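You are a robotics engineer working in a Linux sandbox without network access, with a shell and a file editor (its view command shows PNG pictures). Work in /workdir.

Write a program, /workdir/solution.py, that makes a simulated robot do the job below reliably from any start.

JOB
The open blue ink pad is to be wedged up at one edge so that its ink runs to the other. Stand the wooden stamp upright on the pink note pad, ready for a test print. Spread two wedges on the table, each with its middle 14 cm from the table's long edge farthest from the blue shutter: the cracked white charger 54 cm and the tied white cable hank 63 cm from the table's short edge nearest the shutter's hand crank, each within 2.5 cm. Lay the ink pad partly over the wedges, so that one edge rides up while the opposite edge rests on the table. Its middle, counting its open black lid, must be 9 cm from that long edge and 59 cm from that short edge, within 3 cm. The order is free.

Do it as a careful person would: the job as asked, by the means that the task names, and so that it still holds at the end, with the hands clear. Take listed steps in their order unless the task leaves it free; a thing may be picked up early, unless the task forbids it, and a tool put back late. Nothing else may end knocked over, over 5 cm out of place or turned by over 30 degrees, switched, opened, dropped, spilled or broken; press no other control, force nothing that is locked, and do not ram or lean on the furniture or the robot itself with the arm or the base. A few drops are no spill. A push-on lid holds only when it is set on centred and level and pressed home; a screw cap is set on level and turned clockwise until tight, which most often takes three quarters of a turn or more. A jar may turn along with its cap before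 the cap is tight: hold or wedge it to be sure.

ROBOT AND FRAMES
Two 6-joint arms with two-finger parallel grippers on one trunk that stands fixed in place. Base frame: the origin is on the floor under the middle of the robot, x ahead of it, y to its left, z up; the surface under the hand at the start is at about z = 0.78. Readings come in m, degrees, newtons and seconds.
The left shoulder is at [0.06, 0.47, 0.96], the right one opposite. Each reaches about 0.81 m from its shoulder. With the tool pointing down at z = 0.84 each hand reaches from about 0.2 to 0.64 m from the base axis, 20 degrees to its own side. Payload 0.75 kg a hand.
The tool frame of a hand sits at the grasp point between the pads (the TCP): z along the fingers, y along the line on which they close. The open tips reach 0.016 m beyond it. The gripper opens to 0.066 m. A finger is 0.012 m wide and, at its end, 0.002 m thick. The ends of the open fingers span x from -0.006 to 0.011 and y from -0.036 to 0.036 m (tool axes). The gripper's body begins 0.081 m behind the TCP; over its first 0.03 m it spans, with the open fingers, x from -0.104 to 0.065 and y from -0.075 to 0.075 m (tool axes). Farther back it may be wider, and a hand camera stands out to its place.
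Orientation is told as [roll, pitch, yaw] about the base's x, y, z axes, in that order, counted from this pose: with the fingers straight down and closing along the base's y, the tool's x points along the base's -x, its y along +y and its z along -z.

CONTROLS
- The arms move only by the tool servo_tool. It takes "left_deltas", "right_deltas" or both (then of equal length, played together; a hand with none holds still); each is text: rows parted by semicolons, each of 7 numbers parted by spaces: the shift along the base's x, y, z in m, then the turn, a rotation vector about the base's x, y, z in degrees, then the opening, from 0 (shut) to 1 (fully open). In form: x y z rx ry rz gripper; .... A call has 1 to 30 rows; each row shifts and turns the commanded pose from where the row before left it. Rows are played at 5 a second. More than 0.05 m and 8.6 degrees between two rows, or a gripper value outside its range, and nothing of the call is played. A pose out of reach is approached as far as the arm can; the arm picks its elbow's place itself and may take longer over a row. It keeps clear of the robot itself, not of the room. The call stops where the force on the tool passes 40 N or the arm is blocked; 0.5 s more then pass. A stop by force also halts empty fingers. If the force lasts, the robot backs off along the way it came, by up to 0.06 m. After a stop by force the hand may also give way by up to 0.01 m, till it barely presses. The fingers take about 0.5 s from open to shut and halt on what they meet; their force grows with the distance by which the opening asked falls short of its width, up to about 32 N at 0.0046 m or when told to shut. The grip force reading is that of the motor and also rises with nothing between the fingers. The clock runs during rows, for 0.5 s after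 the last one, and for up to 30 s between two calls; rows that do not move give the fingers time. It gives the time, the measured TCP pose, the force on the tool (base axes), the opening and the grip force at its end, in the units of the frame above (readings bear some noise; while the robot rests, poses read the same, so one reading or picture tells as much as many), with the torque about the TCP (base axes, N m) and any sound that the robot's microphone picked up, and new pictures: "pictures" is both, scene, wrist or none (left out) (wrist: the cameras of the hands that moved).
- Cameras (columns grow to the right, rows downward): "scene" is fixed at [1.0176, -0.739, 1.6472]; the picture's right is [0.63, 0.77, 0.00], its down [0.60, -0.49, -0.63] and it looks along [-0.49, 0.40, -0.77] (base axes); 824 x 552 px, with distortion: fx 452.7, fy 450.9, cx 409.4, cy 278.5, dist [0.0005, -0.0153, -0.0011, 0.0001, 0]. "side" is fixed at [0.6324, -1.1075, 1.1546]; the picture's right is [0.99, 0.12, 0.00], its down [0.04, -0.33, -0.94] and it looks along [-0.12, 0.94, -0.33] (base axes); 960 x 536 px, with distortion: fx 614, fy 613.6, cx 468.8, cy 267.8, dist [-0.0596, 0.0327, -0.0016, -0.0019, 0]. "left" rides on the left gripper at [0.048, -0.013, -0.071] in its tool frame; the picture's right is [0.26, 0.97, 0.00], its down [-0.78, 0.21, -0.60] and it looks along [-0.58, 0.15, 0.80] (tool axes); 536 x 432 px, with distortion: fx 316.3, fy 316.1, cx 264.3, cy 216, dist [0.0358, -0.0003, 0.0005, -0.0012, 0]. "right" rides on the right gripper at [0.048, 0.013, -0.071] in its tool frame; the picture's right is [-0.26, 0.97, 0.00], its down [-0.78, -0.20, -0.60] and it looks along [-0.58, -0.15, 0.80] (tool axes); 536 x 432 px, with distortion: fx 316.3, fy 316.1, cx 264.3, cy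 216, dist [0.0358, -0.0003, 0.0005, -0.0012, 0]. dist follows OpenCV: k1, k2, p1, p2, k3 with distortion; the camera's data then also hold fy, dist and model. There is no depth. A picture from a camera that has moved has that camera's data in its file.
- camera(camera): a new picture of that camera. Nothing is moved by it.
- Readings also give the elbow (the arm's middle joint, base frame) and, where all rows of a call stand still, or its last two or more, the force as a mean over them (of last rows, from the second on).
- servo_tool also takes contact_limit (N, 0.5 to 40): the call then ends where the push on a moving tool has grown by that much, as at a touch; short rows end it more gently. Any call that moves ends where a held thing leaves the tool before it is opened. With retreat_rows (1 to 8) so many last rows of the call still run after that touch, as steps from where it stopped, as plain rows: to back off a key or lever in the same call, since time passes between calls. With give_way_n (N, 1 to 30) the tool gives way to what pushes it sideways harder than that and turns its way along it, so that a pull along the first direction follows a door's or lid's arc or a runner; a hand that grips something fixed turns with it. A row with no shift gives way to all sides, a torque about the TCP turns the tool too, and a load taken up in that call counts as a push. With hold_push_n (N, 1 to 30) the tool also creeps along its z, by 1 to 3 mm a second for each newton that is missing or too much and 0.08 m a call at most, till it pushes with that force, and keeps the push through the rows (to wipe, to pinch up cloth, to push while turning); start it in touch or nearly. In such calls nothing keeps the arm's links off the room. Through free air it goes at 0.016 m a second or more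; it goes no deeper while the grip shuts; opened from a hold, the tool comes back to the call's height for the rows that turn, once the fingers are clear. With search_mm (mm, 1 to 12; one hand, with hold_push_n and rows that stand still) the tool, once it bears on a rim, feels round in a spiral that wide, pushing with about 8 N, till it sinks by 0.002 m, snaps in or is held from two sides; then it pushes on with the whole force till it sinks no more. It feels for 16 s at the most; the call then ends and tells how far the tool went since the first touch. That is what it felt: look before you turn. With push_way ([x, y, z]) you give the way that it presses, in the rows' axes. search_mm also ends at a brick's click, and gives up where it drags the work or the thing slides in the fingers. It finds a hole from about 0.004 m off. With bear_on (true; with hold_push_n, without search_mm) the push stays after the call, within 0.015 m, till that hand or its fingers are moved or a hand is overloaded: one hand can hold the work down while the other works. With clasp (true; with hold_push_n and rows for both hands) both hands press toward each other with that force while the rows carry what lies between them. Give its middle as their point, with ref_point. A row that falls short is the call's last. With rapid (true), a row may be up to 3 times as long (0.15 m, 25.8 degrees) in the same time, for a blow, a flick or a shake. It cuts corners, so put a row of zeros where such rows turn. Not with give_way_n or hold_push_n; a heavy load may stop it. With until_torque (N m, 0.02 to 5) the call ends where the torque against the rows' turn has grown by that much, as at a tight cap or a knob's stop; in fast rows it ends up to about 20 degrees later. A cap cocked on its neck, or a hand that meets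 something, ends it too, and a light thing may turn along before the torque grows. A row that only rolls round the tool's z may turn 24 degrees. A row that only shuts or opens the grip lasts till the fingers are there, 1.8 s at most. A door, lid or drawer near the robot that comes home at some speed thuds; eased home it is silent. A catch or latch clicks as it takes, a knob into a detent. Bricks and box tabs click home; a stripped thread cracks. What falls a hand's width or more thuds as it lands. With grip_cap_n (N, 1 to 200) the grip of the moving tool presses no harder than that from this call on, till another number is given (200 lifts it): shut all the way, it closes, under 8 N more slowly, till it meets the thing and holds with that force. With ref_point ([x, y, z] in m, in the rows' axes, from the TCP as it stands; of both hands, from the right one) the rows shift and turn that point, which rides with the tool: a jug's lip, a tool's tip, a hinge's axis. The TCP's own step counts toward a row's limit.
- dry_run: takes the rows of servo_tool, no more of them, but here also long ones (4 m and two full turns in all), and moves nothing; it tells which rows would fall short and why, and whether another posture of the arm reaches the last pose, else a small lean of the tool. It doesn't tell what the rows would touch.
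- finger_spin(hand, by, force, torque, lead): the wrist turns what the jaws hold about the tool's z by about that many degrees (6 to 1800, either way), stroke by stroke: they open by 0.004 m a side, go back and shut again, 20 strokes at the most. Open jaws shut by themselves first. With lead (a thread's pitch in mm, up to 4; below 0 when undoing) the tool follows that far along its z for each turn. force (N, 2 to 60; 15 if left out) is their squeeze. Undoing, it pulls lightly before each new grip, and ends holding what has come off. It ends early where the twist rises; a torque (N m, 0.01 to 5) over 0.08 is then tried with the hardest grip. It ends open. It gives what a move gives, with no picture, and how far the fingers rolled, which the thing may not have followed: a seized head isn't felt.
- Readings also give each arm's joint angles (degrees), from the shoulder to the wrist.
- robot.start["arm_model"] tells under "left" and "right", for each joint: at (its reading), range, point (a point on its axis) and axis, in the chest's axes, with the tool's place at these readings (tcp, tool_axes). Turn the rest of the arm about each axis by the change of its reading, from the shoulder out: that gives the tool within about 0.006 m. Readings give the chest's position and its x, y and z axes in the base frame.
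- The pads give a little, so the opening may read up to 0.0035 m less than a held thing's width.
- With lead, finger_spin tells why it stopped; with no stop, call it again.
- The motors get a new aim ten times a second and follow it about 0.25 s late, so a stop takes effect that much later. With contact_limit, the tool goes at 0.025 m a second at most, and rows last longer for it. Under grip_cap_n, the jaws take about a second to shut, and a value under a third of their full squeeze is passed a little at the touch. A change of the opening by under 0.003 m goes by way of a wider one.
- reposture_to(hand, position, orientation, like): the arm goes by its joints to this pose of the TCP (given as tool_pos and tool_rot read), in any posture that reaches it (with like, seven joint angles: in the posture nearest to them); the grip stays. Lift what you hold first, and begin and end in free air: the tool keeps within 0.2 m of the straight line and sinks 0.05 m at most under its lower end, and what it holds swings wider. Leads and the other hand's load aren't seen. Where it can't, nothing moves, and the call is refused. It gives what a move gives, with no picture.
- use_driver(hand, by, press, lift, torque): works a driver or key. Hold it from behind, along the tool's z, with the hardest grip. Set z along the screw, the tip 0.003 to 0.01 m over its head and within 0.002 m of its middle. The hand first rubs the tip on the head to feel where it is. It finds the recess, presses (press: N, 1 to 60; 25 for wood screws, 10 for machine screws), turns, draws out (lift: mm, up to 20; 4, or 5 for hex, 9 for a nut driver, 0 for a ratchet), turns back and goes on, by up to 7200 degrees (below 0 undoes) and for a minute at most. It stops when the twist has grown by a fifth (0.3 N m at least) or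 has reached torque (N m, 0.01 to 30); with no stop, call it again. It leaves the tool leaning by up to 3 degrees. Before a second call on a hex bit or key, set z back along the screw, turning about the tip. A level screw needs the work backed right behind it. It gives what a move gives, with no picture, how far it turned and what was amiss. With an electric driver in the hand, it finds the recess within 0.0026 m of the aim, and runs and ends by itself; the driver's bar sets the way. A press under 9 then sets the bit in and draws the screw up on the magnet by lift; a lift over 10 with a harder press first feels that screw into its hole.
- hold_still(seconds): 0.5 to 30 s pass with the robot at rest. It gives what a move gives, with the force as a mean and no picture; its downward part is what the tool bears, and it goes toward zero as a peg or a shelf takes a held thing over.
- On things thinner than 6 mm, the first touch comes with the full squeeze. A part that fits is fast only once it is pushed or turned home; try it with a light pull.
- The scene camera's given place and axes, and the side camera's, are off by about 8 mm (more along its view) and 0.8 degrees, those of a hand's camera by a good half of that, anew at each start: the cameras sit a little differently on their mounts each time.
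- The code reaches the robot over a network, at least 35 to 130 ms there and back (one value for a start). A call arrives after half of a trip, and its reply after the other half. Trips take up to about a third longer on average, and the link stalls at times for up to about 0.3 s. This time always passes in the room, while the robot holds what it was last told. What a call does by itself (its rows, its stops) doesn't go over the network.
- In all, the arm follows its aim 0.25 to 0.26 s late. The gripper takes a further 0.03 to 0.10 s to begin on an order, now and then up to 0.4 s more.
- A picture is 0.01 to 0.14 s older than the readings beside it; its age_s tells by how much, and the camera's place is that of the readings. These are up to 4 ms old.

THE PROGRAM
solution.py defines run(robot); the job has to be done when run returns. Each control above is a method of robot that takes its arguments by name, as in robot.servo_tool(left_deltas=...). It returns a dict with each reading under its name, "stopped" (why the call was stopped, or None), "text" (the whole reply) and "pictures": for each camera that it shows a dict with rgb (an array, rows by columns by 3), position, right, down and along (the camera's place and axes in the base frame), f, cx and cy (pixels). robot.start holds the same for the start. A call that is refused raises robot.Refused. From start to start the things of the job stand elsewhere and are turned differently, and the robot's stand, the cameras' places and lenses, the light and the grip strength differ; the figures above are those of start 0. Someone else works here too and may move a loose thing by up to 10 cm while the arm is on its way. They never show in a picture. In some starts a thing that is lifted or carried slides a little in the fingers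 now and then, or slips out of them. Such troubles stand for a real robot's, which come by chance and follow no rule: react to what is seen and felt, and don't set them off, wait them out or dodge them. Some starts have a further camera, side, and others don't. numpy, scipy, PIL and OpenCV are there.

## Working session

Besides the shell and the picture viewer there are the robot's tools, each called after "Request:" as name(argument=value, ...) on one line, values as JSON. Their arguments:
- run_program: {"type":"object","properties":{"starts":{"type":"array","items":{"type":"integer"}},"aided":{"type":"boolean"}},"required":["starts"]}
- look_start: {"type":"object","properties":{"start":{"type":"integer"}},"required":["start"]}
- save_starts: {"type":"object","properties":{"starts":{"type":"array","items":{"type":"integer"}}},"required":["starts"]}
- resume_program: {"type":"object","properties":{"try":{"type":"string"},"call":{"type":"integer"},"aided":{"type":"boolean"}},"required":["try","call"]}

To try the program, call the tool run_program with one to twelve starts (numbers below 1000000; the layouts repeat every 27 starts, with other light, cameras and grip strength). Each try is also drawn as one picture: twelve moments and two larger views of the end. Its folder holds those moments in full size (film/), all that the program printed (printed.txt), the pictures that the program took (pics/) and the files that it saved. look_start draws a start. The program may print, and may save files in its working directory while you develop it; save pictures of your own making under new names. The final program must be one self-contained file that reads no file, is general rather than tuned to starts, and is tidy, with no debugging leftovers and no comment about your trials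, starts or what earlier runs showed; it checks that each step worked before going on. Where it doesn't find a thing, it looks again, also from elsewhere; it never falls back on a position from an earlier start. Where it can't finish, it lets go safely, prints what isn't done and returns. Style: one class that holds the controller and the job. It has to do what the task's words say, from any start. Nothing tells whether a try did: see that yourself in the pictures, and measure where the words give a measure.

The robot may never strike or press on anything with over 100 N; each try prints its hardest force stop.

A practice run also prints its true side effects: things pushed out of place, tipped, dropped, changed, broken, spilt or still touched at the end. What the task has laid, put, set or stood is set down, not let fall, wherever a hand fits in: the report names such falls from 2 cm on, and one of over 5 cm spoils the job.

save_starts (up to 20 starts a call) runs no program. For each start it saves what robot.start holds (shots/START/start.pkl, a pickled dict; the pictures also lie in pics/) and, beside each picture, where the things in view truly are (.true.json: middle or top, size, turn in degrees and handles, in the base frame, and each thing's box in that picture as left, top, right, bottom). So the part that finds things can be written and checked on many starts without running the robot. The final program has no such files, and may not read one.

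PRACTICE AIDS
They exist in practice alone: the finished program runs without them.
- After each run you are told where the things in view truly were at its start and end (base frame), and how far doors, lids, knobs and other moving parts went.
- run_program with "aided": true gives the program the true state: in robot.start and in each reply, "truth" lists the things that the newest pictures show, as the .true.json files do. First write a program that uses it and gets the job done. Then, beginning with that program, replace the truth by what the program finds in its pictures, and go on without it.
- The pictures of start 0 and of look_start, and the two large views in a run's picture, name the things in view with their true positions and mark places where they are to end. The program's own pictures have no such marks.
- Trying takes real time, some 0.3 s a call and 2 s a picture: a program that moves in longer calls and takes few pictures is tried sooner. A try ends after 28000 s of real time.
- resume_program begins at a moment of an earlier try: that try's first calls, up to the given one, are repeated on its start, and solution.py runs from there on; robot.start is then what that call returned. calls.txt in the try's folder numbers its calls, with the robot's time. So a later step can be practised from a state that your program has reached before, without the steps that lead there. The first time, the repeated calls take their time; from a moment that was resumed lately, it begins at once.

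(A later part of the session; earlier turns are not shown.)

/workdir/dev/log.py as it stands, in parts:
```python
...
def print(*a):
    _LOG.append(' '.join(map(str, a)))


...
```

View /workdir/v/ends.png

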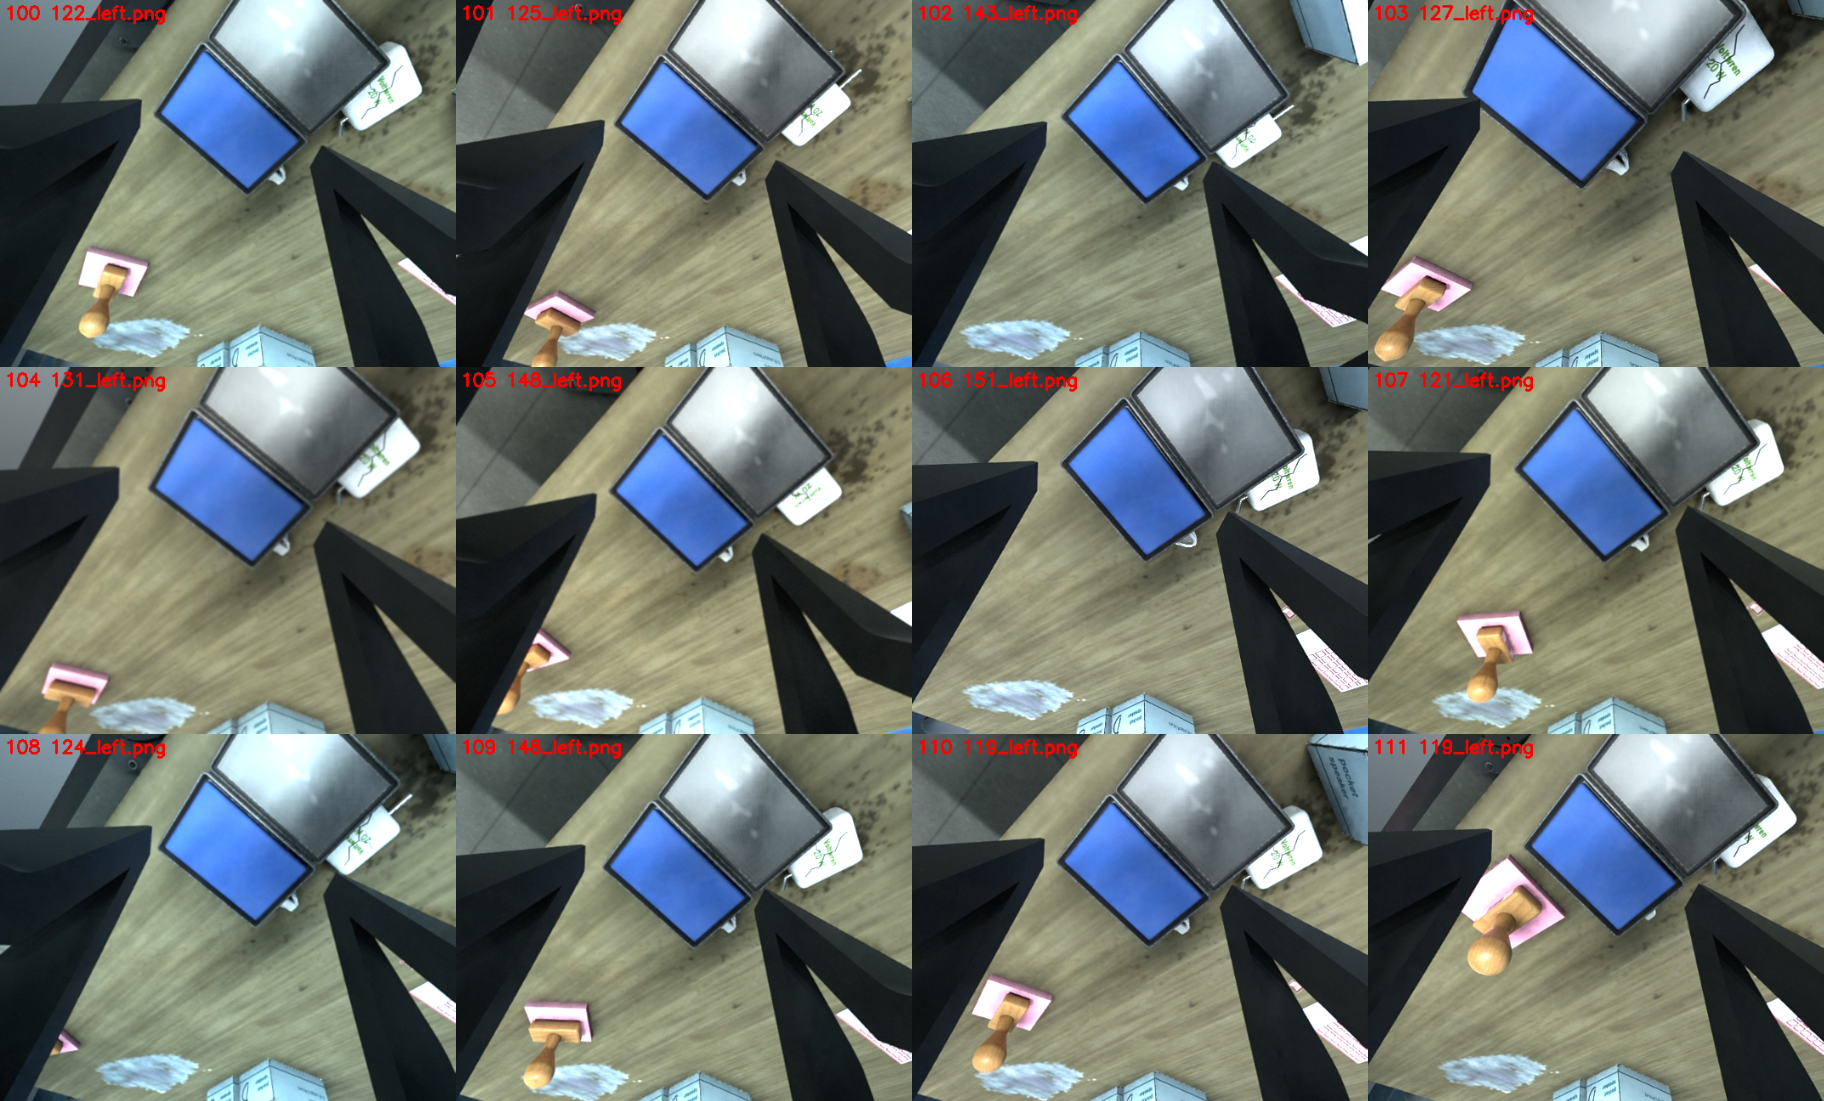

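Request:
run_program(starts=[112,113,114,115,116,117,118,119])

```text
start 112: the program ran to its end; ended at 258 s after 102 calls; force stops 0; side effects: none; picture: runs/038_start112/film.png
truly, at the start (base frame, m): rubber stamp middle [0.396, -0.242, 0.819], turned -136.0 degrees; sticky notes middle [0.296, -0.229, 0.785], turned 168.0 degrees; cracked wall charger middle [0.521, -0.065, 0.793], turned -83.0 degrees; packing table top [0.58, 0.1, 0.78], turned -90.0 degrees; tied cable hank middle [0.452, 0.12, 0.788], turned -90.0 degrees; ink pad middle [0.4, 0.4, 0.849], turned 0.0 degrees; flap of the unsealed speaker box middle [0.4, 0.326, 0.812], turned to 0.0 degrees (shut 0.0, open 70.0); curled stray label middle [0.538, 0.128, 0.78], turned 115.0 degrees; curled stray label end middle [0.544, 0.131, 0.784], turned to -64.0 degrees (shut 0.0, open 90.0); unsealed speaker box middle [0.4, 0.391, 0.811], turned 0.0 degrees; pocket speaker middle [0.4, 0.397, 0.805], turned 0.0 degrees; label sheet middle [0.606, 0.175, 0.78], turned -83.0 degrees; seal label middle [0.607, -0.182, 0.899], turned 94.0 degrees; seal end of the sealed speaker box marked f middle [0.611, -0.182, 0.903], turned to 90.0 degrees (shut 0.0, open 90.0); second strip of backing paper middle [0.638, 0.179, 0.78], turned to -4.0 degrees (shut 0.0, open 100.0); flap of the sealed speaker box marked f middle [0.608, -0.181, 0.874], turned to -0.0 degrees (shut 0.0, open 70.0)
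truly, at the end (base frame, m): rubber stamp middle [0.296, -0.23, 0.829], turned -101.0 degrees; sticky notes middle [0.296, -0.229, 0.785], turned 168.0 degrees; cracked wall charger middle [0.347, 0.176, 0.793], turned -8.0 degrees; packing table top [0.58, 0.1, 0.78], turned -90.0 degrees; tied cable hank middle [0.33, 0.08, 0.788], turned -84.0 degrees; ink pad middle [0.285, 0.123, 0.803], turned 7.0 degrees; flap of the unsealed speaker box middle [0.4, 0.326, 0.812], turned to 0.0 degrees (shut 0.0, open 70.0); unsealed speaker box middle [0.4, 0.391, 0.811], turned 0.0 degrees; seal end of the loosely sealed speaker box middle [0.607, -0.271, 0.907], turned to 22.0 degrees (shut 0.0, open 90.0); seal label middle [0.605, -0.271, 0.899], turned 95.0 degrees; flap of the loosely sealed speaker box middle [0.607, -0.272, 0.874], turned to -0.0 degrees (shut 0.0, open 70.0); seal label middle [0.607, -0.269, 0.837], turned 96.0 degrees; seal label middle [0.607, -0.182, 0.899], turned 94.0 degrees; seal end of the sealed speaker box marked f middle [0.611, -0.182, 0.903], turned to 90.0 degrees (shut 0.0, open 90.0); curled stray label middle [0.538, 0.128, 0.78], turned 115.0 degrees; flap of the sealed speaker box marked f middle [0.608, -0.181, 0.874], turned to -0.0 degrees (shut 0.0, open 70.0)
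truly, parts that move: flap of the unsealed speaker box turns from 0 (shut) to 70 (open) degrees: 0 at the start, 0 to 0 on the way, 0 at the end; curled stray label end turns from 0 (shut) to 90 (open) degrees: -64 at the start, -64 to -64 on the way, -64 at the end; seal end of the sealed speaker box marked f turns from 0 (shut) to 90 (open) degrees: 90 at the start, 90 to 90 on the way, 90 at the end; second strip of backing paper turns from 0 (shut) to 100 (open) degrees: -4 at the start, -4 to -4 on the way, -4 at the end; flap of the sealed speaker box marked f turns from 0 (shut) to 70 (open) degrees: -0 at the start, -0 to -0 on the way, -0 at the end; seal end of the loosely sealed speaker box turns from 0 (shut) to 90 (open) degrees: 22 at the start, 22 to 22 on the way, 22 at the end; flap of the loosely sealed speaker box turns from 0 (shut) to 70 (open) degrees: -0 at the start, -0 to -0 on the way, -0 at the end; end of the label in the eighth column of the first turns from 0 (shut) to 90 (open) degrees: -0 at the start, -0 to -0 on the way, -0 at the end
The job is done.

start 113: the program ran to its end; ended at 253 s after 96 calls; force stops 0; side effects: none; picture: runs/038_start113/film.png
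truly, at the start (base frame, m): rubber stamp middle [0.504, -0.237, 0.819], turned -100.0 degrees; sticky notes middle [0.454, -0.097, 0.785], turned -173.0 degrees; cracked wall charger middle [0.571, -0.027, 0.793], turned -60.0 degrees; packing table top [0.68, 0.05, 0.78], turned -90.0 degrees; tied cable hank middle [0.568, -0.09, 0.788], turned -90.0 degrees; ink pad middle [0.5, 0.34, 0.849], turned 0.0 degrees; flap of the unsealed speaker box middle [0.5, 0.275, 0.812], turned to 0.0 degrees (shut 0.0, open 70.0); unsealed speaker box middle [0.5, 0.34, 0.811], turned 0.0 degrees; seal label middle [0.707, -0.232, 0.899], turned 94.0 degrees; seal end of the sealed speaker box marked f middle [0.711, -0.232, 0.903], turned to 90.0 degrees (shut 0.0, open 90.0); flap of the sealed speaker box marked f middle [0.708, -0.231, 0.874], turned to -0.0 degrees (shut 0.0, open 70.0); curled stray label middle [0.638, 0.078, 0.78], turned 115.0 degrees; curled stray label end middle [0.644, 0.081, 0.784], turned to -64.0 degrees (shut 0.0, open 90.0); seal label middle [0.707, -0.229, 0.837], turned 97.0 degrees; flap of the sealed speaker box marked d middle [0.709, -0.23, 0.812], turned to 0.0 degrees (shut 0.0, open 70.0); seal end of the loosely sealed speaker box middle [0.707, -0.321, 0.907], turned to 22.0 degrees (shut 0.0, open 90.0)
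truly, at the end (base frame, m): rubber stamp middle [0.453, -0.096, 0.829], turned -82.0 degrees; sticky notes middle [0.454, -0.097, 0.785], turned -172.0 degrees; cracked wall charger middle [0.445, 0.12, 0.793], turned 3.0 degrees; packing table top [0.68, 0.05, 0.78], turned -90.0 degrees; tied cable hank middle [0.432, 0.028, 0.788], turned -85.0 degrees; ink pad middle [0.388, 0.07, 0.803], turned 7.0 degrees; unsealed speaker box middle [0.5, 0.34, 0.811], turned 0.0 degrees; flap of the unsealed speaker box middle [0.5, 0.275, 0.812], turned to -0.0 degrees (shut 0.0, open 70.0)
truly, parts that move: flap of the unsealed speaker box turns from 0 (shut) to 70 (open) degrees: 0 at the start, 0 to 0 on the way, -0 at the end; seal end of the sealed speaker box marked f turns from 0 (shut) to 90 (open) degrees: 90 at the start, 90 to 90 on the way, 90 at the end; flap of the sealed speaker box marked f turns from 0 (shut) to 70 (open) degrees: -0 at the start, -0 to -0 on the way, -0 at the end; curled stray label end turns from 0 (shut) to 90 (open) degrees: -64 at the start, -64 to -64 on the way, -64 at the end; flap of the sealed speaker box marked d turns from 0 (shut) to 70 (open) degrees: 0 at the start, 0 to 0 on the way, 0 at the end; seal end of the loosely sealed speaker box turns from 0 (shut) to 90 (open) degrees: 22 at the start, 22 to 22 on the way, 22 at the end; flap of the loosely sealed speaker box turns from 0 (shut) to 70 (open) degrees: -0 at the start, -0 to -0 on the way, -0 at the end; flap of the sealed speaker box marked e turns from 0 (shut) to 70 (open) degrees: 0 at the start, 0 to 0 on the way, 0 at the end
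The job is done.

start 114: the program ran to its end; ended at 317 s after 115 calls; force stops 0; side effects: none; picture: runs/038_start114/film.png
truly, at the start (base frame, m): rubber stamp middle [0.546, -0.221, 0.819], turned -10.0 degrees; sticky notes middle [0.342, -0.412, 0.785], turned -31.0 degrees; cracked wall charger middle [0.409, -0.303, 0.793], turned -113.0 degrees; packing table top [0.68, 0.0, 0.78], turned -90.0 degrees; tied cable hank middle [0.465, -0.107, 0.788], turned -90.0 degrees; ink pad middle [0.443, 0.2, 0.849], turned 0.0 degrees; flap of the unsealed speaker box middle [0.443, 0.135, 0.812], turned to 0.0 degrees (shut 0.0, open 70.0); unsealed speaker box middle [0.443, 0.2, 0.811], turned 0.0 degrees; seal end of the loosely sealed speaker box middle [0.707, -0.371, 0.907], turned to 22.0 degrees (shut 0.0, open 90.0); seal label middle [0.705, -0.371, 0.899], turned 95.0 degrees; flap of the loosely sealed speaker box middle [0.707, -0.372, 0.874], turned to -0.0 degrees (shut 0.0, open 70.0); seal label middle [0.707, -0.282, 0.899], turned 94.0 degrees; seal end of the sealed speaker box marked f middle [0.711, -0.282, 0.903], turned to 90.0 degrees (shut 0.0, open 90.0); flap of the sealed speaker box marked f middle [0.708, -0.281, 0.874], turned to -0.0 degrees (shut 0.0, open 70.0); seal label middle [0.707, -0.369, 0.837], turned 96.0 degrees; seal label middle [0.707, -0.279, 0.837], turned 97.0 degrees
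truly, at the end (base frame, m): rubber stamp middle [0.347, -0.409, 0.829], turned -33.0 degrees; sticky notes middle [0.342, -0.412, 0.785], turned -31.0 degrees; cracked wall charger middle [0.448, 0.076, 0.793], turned -172.0 degrees; packing table top [0.68, 0.0, 0.78], turned -90.0 degrees; tied cable hank middle [0.432, -0.02, 0.788], turned -84.0 degrees; ink pad middle [0.39, 0.021, 0.803], turned 6.0 degrees; unsealed speaker box middle [0.443, 0.2, 0.811], turned 0.0 degrees; pocket speaker middle [0.443, 0.206, 0.805], turned 0.0 degrees; flap of the unsealed speaker box middle [0.443, 0.135, 0.812], turned to -0.0 degrees (shut 0.0, open 70.0)
truly, parts that move: flap of the unsealed speaker box turns from 0 (shut) to 70 (open) degrees: 0 at the start, 0 to 0 on the way, -0 at the end; seal end of the loosely sealed speaker box turns from 0 (shut) to 90 (open) degrees: 22 at the start, 22 to 22 on the way, 22 at the end; flap of the loosely sealed speaker box turns from 0 (shut) to 70 (open) degrees: -0 at the start, -0 to -0 on the way, -0 at the end; seal end of the sealed speaker box marked f turns from 0 (shut) to 90 (open) degrees: 90 at the start, 90 to 90 on the way, 90 at the end; flap of the sealed speaker box marked f turns from 0 (shut) to 70 (open) degrees: -0 at the start, -0 to -0 on the way, -0 at the end; flap of the sealed speaker box marked e turns from 0 (shut) to 70 (open) degrees: 0 at the start, 0 to 0 on the way, 0 at the end; curled stray label end turns from 0 (shut) to 90 (open) degrees: -64 at the start, -64 to -64 on the way, -64 at the end; second strip of backing paper turns from 0 (shut) to 100 (open) degrees: -4 at the start, -4 to -4 on the way, -4 at the end
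Looking again, because the right arm stopped: stopped in row 16 (right hand): the held thing left the tool; the commanded pose is now the measured one.
The job is done.

start 115: the program ran to its end; ended at 248 s after 96 calls; force stops 0; side effects: none; picture: runs/038_start115/film.png
truly, at the start (base frame, m): rubber stamp middle [0.475, -0.358, 0.819], turned -94.0 degrees; sticky notes middle [0.441, -0.126, 0.785], turned 106.0 degrees; cracked wall charger middle [0.513, -0.241, 0.793], turned 85.0 degrees; packing table top [0.63, 0.05, 0.78], turned -90.0 degrees; tied cable hank middle [0.519, 0.02, 0.788], turned -90.0 degrees; ink pad middle [0.45, 0.295, 0.849], turned 0.0 degrees; flap of the unsealed speaker box middle [0.45, 0.23, 0.812], turned to 0.0 degrees (shut 0.0, open 70.0); unsealed speaker box middle [0.45, 0.295, 0.811], turned 0.0 degrees; seal label middle [0.657, -0.232, 0.899], turned 94.0 degrees; seal end of the sealed speaker box marked f middle [0.661, -0.232, 0.903], turned to 90.0 degrees (shut 0.0, open 90.0); flap of the sealed speaker box marked f middle [0.658, -0.231, 0.874], turned to -0.0 degrees (shut 0.0, open 70.0); curled stray label middle [0.588, 0.079, 0.78], turned 115.0 degrees; curled stray label end middle [0.594, 0.081, 0.784], turned to -64.0 degrees (shut 0.0, open 90.0); seal label middle [0.657, -0.229, 0.837], turned 97.0 degrees; seal end of the loosely sealed speaker box middle [0.657, -0.321, 0.907], turned to 22.0 degrees (shut 0.0, open 90.0); seal label middle [0.655, -0.321, 0.899], turned 95.0 degrees
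truly, at the end (base frame, m): rubber stamp middle [0.439, -0.126, 0.829], turned -70.0 degrees; sticky notes middle [0.441, -0.126, 0.785], turned 106.0 degrees; cracked wall charger middle [0.396, 0.127, 0.793], turned -173.0 degrees; packing table top [0.63, 0.05, 0.78], turned -90.0 degrees; tied cable hank middle [0.38, 0.025, 0.788], turned -83.0 degrees; ink pad middle [0.334, 0.073, 0.802], turned 6.0 degrees; unsealed speaker box middle [0.45, 0.295, 0.811], turned 0.0 degrees; flap of the unsealed speaker box middle [0.45, 0.23, 0.812], turned to -0.0 degrees (shut 0.0, open 70.0); seal end of the loosely sealed speaker box middle [0.657, -0.321, 0.907], turned to 22.0 degrees (shut 0.0, open 90.0); seal label middle [0.655, -0.321, 0.899], turned 95.0 degrees
truly, parts that move: flap of the unsealed speaker box turns from 0 (shut) to 70 (open) degrees: 0 at the start, 0 to 0 on the way, -0 at the end; seal end of the sealed speaker box marked f turns from 0 (shut) to 90 (open) degrees: 90 at the start, 90 to 90 on the way, 90 at the end; flap of the sealed speaker box marked f turns from 0 (shut) to 70 (open) degrees: -0 at the start, -0 to -0 on the way, -0 at the end; curled stray label end turns from 0 (shut) to 90 (open) degrees: -64 at the start, -64 to -64 on the way, -64 at the end; seal end of the loosely sealed speaker box turns from 0 (shut) to 90 (open) degrees: 22 at the start, 22 to 22 on the way, 22 at the end; flap of the sealed speaker box marked d turns from 0 (shut) to 70 (open) degrees: 0 at the start, 0 to 0 on the way, 0 at the end; flap of the loosely sealed speaker box turns from 0 (shut) to 70 (open) degrees: -0 at the start, -0 to -0 on the way, -0 at the end; second strip of backing paper turns from 0 (shut) to 100 (open) degrees: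 -4 at the start, -4 to -4 on the way, -4 at the end
The job is done.

start 116: the program ran to its end; ended at 244 s after 100 calls; force stops 0; side effects: none; picture: runs/038_start116/film.png
truly, at the start (base frame, m): rubber stamp middle [0.418, -0.384, 0.819], turned 81.0 degrees; sticky notes middle [0.322, -0.292, 0.785], turned 9.0 degrees; cracked wall charger middle [0.577, -0.072, 0.793], turned -180.0 degrees; packing table top [0.63, 0.0, 0.78], turned -90.0 degrees; tied cable hank middle [0.48, 0.033, 0.788], turned -90.0 degrees; ink pad middle [0.481, 0.2, 0.849], turned 0.0 degrees; flap of the unsealed speaker box middle [0.481, 0.135, 0.812], turned to 0.0 degrees (shut 0.0, open 70.0); seal label middle [0.657, -0.282, 0.899], turned 94.0 degrees; unsealed speaker box middle [0.481, 0.2, 0.811], turned 0.0 degrees; seal end of the sealed speaker box marked f middle [0.661, -0.282, 0.903], turned to 90.0 degrees (shut 0.0, open 90.0); flap of the sealed speaker box marked f middle [0.658, -0.281, 0.874], turned to -0.0 degrees (shut 0.0, open 70.0); seal end of the loosely sealed speaker box middle [0.657, -0.371, 0.907], turned to 22.0 degrees (shut 0.0, open 90.0); seal label middle [0.655, -0.371, 0.899], turned 95.0 degrees; seal label middle [0.657, -0.279, 0.837], turned 97.0 degrees; flap of the loosely sealed speaker box middle [0.657, -0.372, 0.874], turned to -0.0 degrees (shut 0.0, open 70.0); flap of the sealed speaker box marked d middle [0.659, -0.28, 0.812], turned to 0.0 degrees (shut 0.0, open 70.0)
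truly, at the end (base frame, m): rubber stamp middle [0.324, -0.292, 0.829], turned 100.0 degrees; sticky notes middle [0.322, -0.292, 0.785], turned 9.0 degrees; cracked wall charger middle [0.398, 0.073, 0.793], turned -164.0 degrees; packing table top [0.63, 0.0, 0.78], turned -90.0 degrees; tied cable hank middle [0.382, -0.021, 0.788], turned -83.0 degrees; ink pad middle [0.336, 0.022, 0.802], turned 8.0 degrees; unsealed speaker box middle [0.481, 0.2, 0.811], turned 0.0 degrees; flap of the unsealed speaker box middle [0.481, 0.135, 0.812], turned to 0.0 degrees (shut 0.0, open 70.0); seal end of the loosely sealed speaker box middle [0.657, -0.371, 0.907], turned to 22.0 degrees (shut 0.0, open 90.0); seal label middle [0.655, -0.371, 0.899], turned 95.0 degrees; seal label middle [0.657, -0.282, 0.899], turned 94.0 degrees; seal end of the sealed speaker box marked f middle [0.661, -0.282, 0.903], turned to 90.0 degrees (shut 0.0, open 90.0); flap of the loosely sealed speaker box middle [0.657, -0.372, 0.874], turned to -0.0 degrees (shut 0.0, open 70.0); flap of the sealed speaker box marked f middle [0.658, -0.281, 0.874], turned to -0.0 degrees (shut 0.0, open 70.0)
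truly, parts that move: flap of the unsealed speaker box turns from 0 (shut) to 70 (open) degrees: 0 at the start, 0 to 0 on the way, 0 at the end; seal end of the sealed speaker box marked f turns from 0 (shut) to 90 (open) degrees: 90 at the start, 90 to 90 on the way, 90 at the end; flap of the sealed speaker box marked f turns from 0 (shut) to 70 (open) degrees: -0 at the start, -0 to -0 on the way, -0 at the end; seal end of the loosely sealed speaker box turns from 0 (shut) to 90 (open) degrees: 22 at the start, 22 to 22 on the way, 22 at the end; flap of the loosely sealed speaker box turns from 0 (shut) to 70 (open) degrees: -0 at the start, -0 to -0 on the way, -0 at the end; flap of the sealed speaker box marked d turns from 0 (shut) to 70 (open) degrees: 0 at the start, 0 to 0 on the way, 0 at the end; flap of the sealed speaker box marked e turns from 0 (shut) to 70 (open) degrees: 0 at the start, 0 to 0 on the way, 0 at the end; curled stray label end turns from 0 (shut) to 90 (open) degrees: -64 at the start, -64 to -64 on the way, -64 at the end
The job is done.

start 117: the program ran to its end; ended at 363 s after 146 calls; force stops 0; side effects: none; picture: runs/038_start117/film.png
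truly, at the start (base frame, m): rubber stamp middle [0.491, -0.326, 0.819], turned 130.0 degrees; sticky notes middle [0.37, -0.252, 0.785], turned 21.0 degrees; cracked wall charger middle [0.526, -0.106, 0.793], turned -98.0 degrees; packing table top [0.68, 0.05, 0.78], turned -90.0 degrees; tied cable hank middle [0.584, 0.004, 0.788], turned -90.0 degrees; ink pad middle [0.449, 0.25, 0.849], turned 0.0 degrees; flap of the unsealed speaker box middle [0.449, 0.185, 0.812], turned to 0.0 degrees (shut 0.0, open 70.0); unsealed speaker box middle [0.449, 0.25, 0.811], turned 0.0 degrees; seal label middle [0.707, -0.232, 0.899], turned 94.0 degrees; seal end of the sealed speaker box marked f middle [0.711, -0.232, 0.903], turned to 90.0 degrees (shut 0.0, open 90.0); flap of the sealed speaker box marked f middle [0.708, -0.231, 0.874], turned to -0.0 degrees (shut 0.0, open 70.0); seal end of the loosely sealed speaker box middle [0.707, -0.321, 0.907], turned to 22.0 degrees (shut 0.0, open 90.0); seal label middle [0.707, -0.229, 0.837], turned 97.0 degrees; seal label middle [0.705, -0.321, 0.899], turned 95.0 degrees
truly, at the end (base frame, m): rubber stamp middle [0.373, -0.251, 0.829], turned 116.0 degrees; sticky notes middle [0.37, -0.252, 0.785], turned 21.0 degrees; cracked wall charger middle [0.446, 0.125, 0.793], turned 6.0 degrees; packing table top [0.68, 0.05, 0.78], turned -90.0 degrees; tied cable hank middle [0.434, 0.031, 0.788], turned -84.0 degrees; ink pad middle [0.385, 0.071, 0.803], turned 7.0 degrees; unsealed speaker box middle [0.449, 0.25, 0.811], turned 0.0 degrees; flap of the unsealed speaker box middle [0.449, 0.185, 0.812], turned to -0.0 degrees (shut 0.0, open 70.0)
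truly, parts that move: flap of the unsealed speaker box turns from 0 (shut) to 70 (open) degrees: 0 at the start, 0 to 0 on the way, -0 at the end; seal end of the sealed speaker box marked f turns from 0 (shut) to 90 (open) degrees: 90 at the start, 90 to 90 on the way, 90 at the end; flap of the sealed speaker box marked f turns from 0 (shut) to 70 (open) degrees: -0 at the start, -0 to -0 on the way, -0 at the end; seal end of the loosely sealed speaker box turns from 0 (shut) to 90 (open) degrees: 22 at the start, 22 to 22 on the way, 22 at the end; flap of the loosely sealed speaker box turns from 0 (shut) to 70 (open) degrees: -0 at the start, -0 to -0 on the way, -0 at the end; flap of the sealed speaker box marked d turns from 0 (shut) to 70 (open) degrees: 0 at the start, 0 to 0 on the way, 0 at the end; flap of the sealed speaker box marked e turns from 0 (shut) to 70 (open) degrees: 0 at the start, 0 to 0 on the way, 0 at the end; curled stray label end turns from 0 (shut) to 90 (open) degrees: -64 at the start, -64 to -64 on the way, -64 at the end
Looking again, because the right arm stopped: stopped in row 9 (right hand): the held thing left the tool; the commanded pose is now the measured one.
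The job is done.

start 118: the program ran to its end; ended at 353 s after 137 calls; force stops 0; side effects: none; picture: runs/038_start118/film.png
truly, at the start (base frame, m): rubber stamp middle [0.558, -0.453, 0.819], turned -109.0 degrees; sticky notes middle [0.409, -0.399, 0.785], turned 62.0 degrees; cracked wall charger middle [0.656, -0.169, 0.793], turned 19.0 degrees; packing table top [0.63, 0.0, 0.78], turned -90.0 degrees; tied cable hank middle [0.468, -0.079, 0.788], turned -90.0 degrees; ink pad middle [0.493, 0.2, 0.849], turned 0.0 degrees; seal end of the loosely sealed speaker box middle [0.657, -0.371, 0.907], turned to 22.0 degrees (shut 0.0, open 90.0); seal label middle [0.655, -0.371, 0.899], turned 95.0 degrees; flap of the loosely sealed speaker box middle [0.657, -0.372, 0.874], turned to -0.0 degrees (shut 0.0, open 70.0); seal label middle [0.657, -0.282, 0.899], turned 94.0 degrees; seal end of the sealed speaker box marked f middle [0.661, -0.282, 0.903], turned to 90.0 degrees (shut 0.0, open 90.0); flap of the sealed speaker box marked f middle [0.658, -0.281, 0.874], turned to -0.0 degrees (shut 0.0, open 70.0); flap of the unsealed speaker box middle [0.493, 0.135, 0.812], turned to 0.0 degrees (shut 0.0, open 70.0); seal label middle [0.657, -0.369, 0.837], turned 96.0 degrees; seal label middle [0.657, -0.279, 0.837], turned 97.0 degrees; flap of the sealed speaker box marked e middle [0.658, -0.366, 0.812], turned to 0.0 degrees (shut 0.0, open 70.0)
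truly, at the end (base frame, m): rubber stamp middle [0.407, -0.402, 0.829], turned -119.0 degrees; sticky notes middle [0.409, -0.399, 0.785], turned 62.0 degrees; cracked wall charger middle [0.397, 0.073, 0.793], turned 5.0 degrees; packing table top [0.63, 0.0, 0.78], turned -90.0 degrees; tied cable hank middle [0.38, -0.023, 0.788], turned -85.0 degrees; ink pad middle [0.337, 0.023, 0.803], turned 5.0 degrees; unsealed speaker box middle [0.493, 0.2, 0.811], turned 0.0 degrees; flap of the unsealed speaker box middle [0.493, 0.135, 0.812], turned to 0.0 degrees (shut 0.0, open 70.0); seal end of the loosely sealed speaker box middle [0.657, -0.371, 0.907], turned to 22.0 degrees (shut 0.0, open 90.0); seal label middle [0.655, -0.371, 0.899], turned 95.0 degrees; seal label middle [0.657, -0.282, 0.899], turned 94.0 degrees
truly, parts that move: seal end of the loosely sealed speaker box turns from 0 (shut) to 90 (open) degrees: 22 at the start, 22 to 22 on the way, 22 at the end; flap of the loosely sealed speaker box turns from 0 (shut) to 70 (open) degrees: -0 at the start, -0 to -0 on the way, -0 at the end; seal end of the sealed speaker box marked f turns from 0 (shut) to 90 (open) degrees: 90 at the start, 90 to 90 on the way, 90 at the end; flap of the sealed speaker box marked f turns from 0 (shut) to 70 (open) degrees: -0 at the start, -0 to -0 on the way, -0 at the end; flap of the unsealed speaker box turns from 0 (shut) to 70 (open) degrees: 0 at the start, 0 to 0 on the way, 0 at the end; flap of the sealed speaker box marked e turns from 0 (shut) to 70 (open) degrees: 0 at the start, 0 to 0 on the way, 0 at the end; flap of the sealed speaker box marked d turns from 0 (shut) to 70 (open) degrees: 0 at the start, 0 to 0 on the way, 0 at the end;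 curled stray label end turns from 0 (shut) to 90 (open) degrees: -64 at the start, -64 to -64 on the way, -64 at the end
Looking again, because the right arm stopped: stopped in row 10 (right hand): the held thing left the tool; the commanded pose is now the measured one.
Looking again, because the right arm stopped: stopped in row 9 (right hand): the held thing left the tool; the commanded pose is now the measured one.
The job is done.

start 119: the program ran to its end; ended at 245 s after 96 calls; force stops 0; side effects: none; picture: runs/038_start119/film.png
truly, at the start (base frame, m): rubber stamp middle [0.439, -0.114, 0.819], turned 139.0 degrees; sticky notes middle [0.3, -0.24, 0.785], turned -28.0 degrees; cracked wall charger middle [0.531, 0.013, 0.793], turned 127.0 degrees; packing table top [0.63, 0.05, 0.78], turned -90.0 degrees; tied cable hank middle [0.351, -0.024, 0.788], turned -90.0 degrees; ink pad middle [0.45, 0.292, 0.849], turned 0.0 degrees; flap of the unsealed speaker box middle [0.45, 0.227, 0.812], turned to 0.0 degrees (shut 0.0, open 70.0); unsealed speaker box middle [0.45, 0.292, 0.811], turned 0.0 degrees; label sheet middle [0.656, 0.125, 0.78], turned -83.0 degrees; end of the label in the first column of the first  middle [0.692, 0.192, 0.781], turned to -0.0 degrees (shut 0.0, open 90.0); end of the label in the second column of the first middle [0.694, 0.178, 0.781], turned to -0.0 degrees (shut 0.0, open 90.0); end of the label in the third column of the first  middle [0.695, 0.165, 0.781], turned to -0.0 degrees (shut 0.0, open 90.0); second strip of backing paper middle [0.688, 0.129, 0.78], turned to -4.0 degrees (shut 0.0, open 100.0); label in the first column of the first row middle [0.701, 0.193,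 0.781], turned -83.0 degrees; end of the label in the fourth column of the first middle [0.697, 0.151, 0.781], turned to -0.0 degrees (shut 0.0, open 90.0); label in the second column of the first row middle [0.702, 0.179, 0.781], turned -83.0 degrees
truly, at the end (base frame, m): rubber stamp middle [0.303, -0.239, 0.829], turned 151.0 degrees; sticky notes middle [0.3, -0.24, 0.785], turned -28.0 degrees; cracked wall charger middle [0.403, 0.122, 0.793], turned 174.0 degrees; packing table top [0.63, 0.05, 0.78], turned -90.0 degrees; tied cable hank middle [0.381, 0.028, 0.788], turned -84.0 degrees; ink pad middle [0.337, 0.069, 0.802], turned 6.0 degrees; unsealed speaker box middle [0.45, 0.292, 0.811], turned 0.0 degrees; flap of the unsealed speaker box middle [0.45, 0.227, 0.812], turned to -0.0 degrees (shut 0.0, open 70.0)
truly, parts that move: flap of the unsealed speaker box turns from 0 (shut) to 70 (open) degrees: 0 at the start, 0 to 0 on the way, -0 at the end; end of the label in the first column of the first  turns from 0 (shut) to 90 (open) degrees: -0 at the start, -0 to -0 on the way, -0 at the end; end of the label in the second column of the first turns from 0 (shut) to 90 (open) degrees: -0 at the start, -0 to -0 on the way, -0 at the end; end of the label in the third column of the first  turns from 0 (shut) to 90 (open) degrees: -0 at the start, -0 to -0 on the way, -0 at the end; second strip of backing paper turns from 0 (shut) to 100 (open) degrees: -4 at the start, -4 to -4 on the way, -4 at the end; end of the label in the fourth column of the first turns from 0 (shut) to 90 (open) degrees: -0 at the start, -0 to -0 on the way, -0 at the end; seal end of the sealed speaker box marked f turns from 0 (shut) to 90 (open) degrees: 90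 at the start, 90 to 90 on the way, 90 at the end; seal end of the loosely sealed speaker box turns from 0 (shut) to 90 (open) degrees: 22 at the start, 22 to 22 on the way, 22 at the end
The job is done.
```

```bash
cd /workdir && cat > meas.py <<'EOF'
import numpy as np
def show(R):
    for s,v in R.items():
        t,st,n,c,h,p=map(np.array,v); d=lambda a,b:1000*np.linalg.norm(a-b)
        print(s,'charger %.0f hank %.0f pad %.0f stamp %.0f mm'%(d(c,t+(-.24,.07)),d(h,t+(-.24,-.02)),d(p,t+(-.29,.02)),d(st,n)))
EOF
python3 - <<'EOF'
from meas import show
show({112:((.58,.1),(.296,-.23),(.296,-.229),(.347,.176),(.33,.08),(.285,.123)),
113:((.68,.05),(.453,-.096),(.454,-.097),(.445,.12),(.432,.028),(.388,.07)),
114:((.68,0),(.347,-.409),(.342,-.412),(.448,.076),(.432,-.02),(.39,.021)),
115:((.63,.05),(.439,-.126),(.441,-.126),(.396,.127),(.38,.025),(.334,.073)),
116:((.63,0),(.324,-.292),(.322,-.292),(.398,.073),(.382,-.021),(.336,.022)),
117:((.68,.05),(.373,-.251),(.37,-.252),(.446,.125),(.434,.031),(.385,.071)),
118:((.63,0),(.407,-.402),(.409,-.399),(.397,.073),(.38,-.023),(.337,.023)),
119:((.63,.05),(.303,-.239),(.3,-.24),(.403,.122),(.381,.028),(.337,.069))})
EOF
```

```text
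112 charger 9 hank 10 pad 6 stamp 1 mm
113 charger 5 hank 8 pad 2 stamp 1 mm
114 charger 10 hank 8 pad 1 stamp 6 mm
115 charger 9 hank 11 pad 7 stamp 2 mm
116 charger 9 hank 8 pad 4 stamp 2 mm
117 charger 8 hank 6 pad 5 stamp 3 mm
118 charger 8 hank 10 pad 4 stamp 4 mm
119 charger 13 hank 9 pad 3 stamp 3 mm
```

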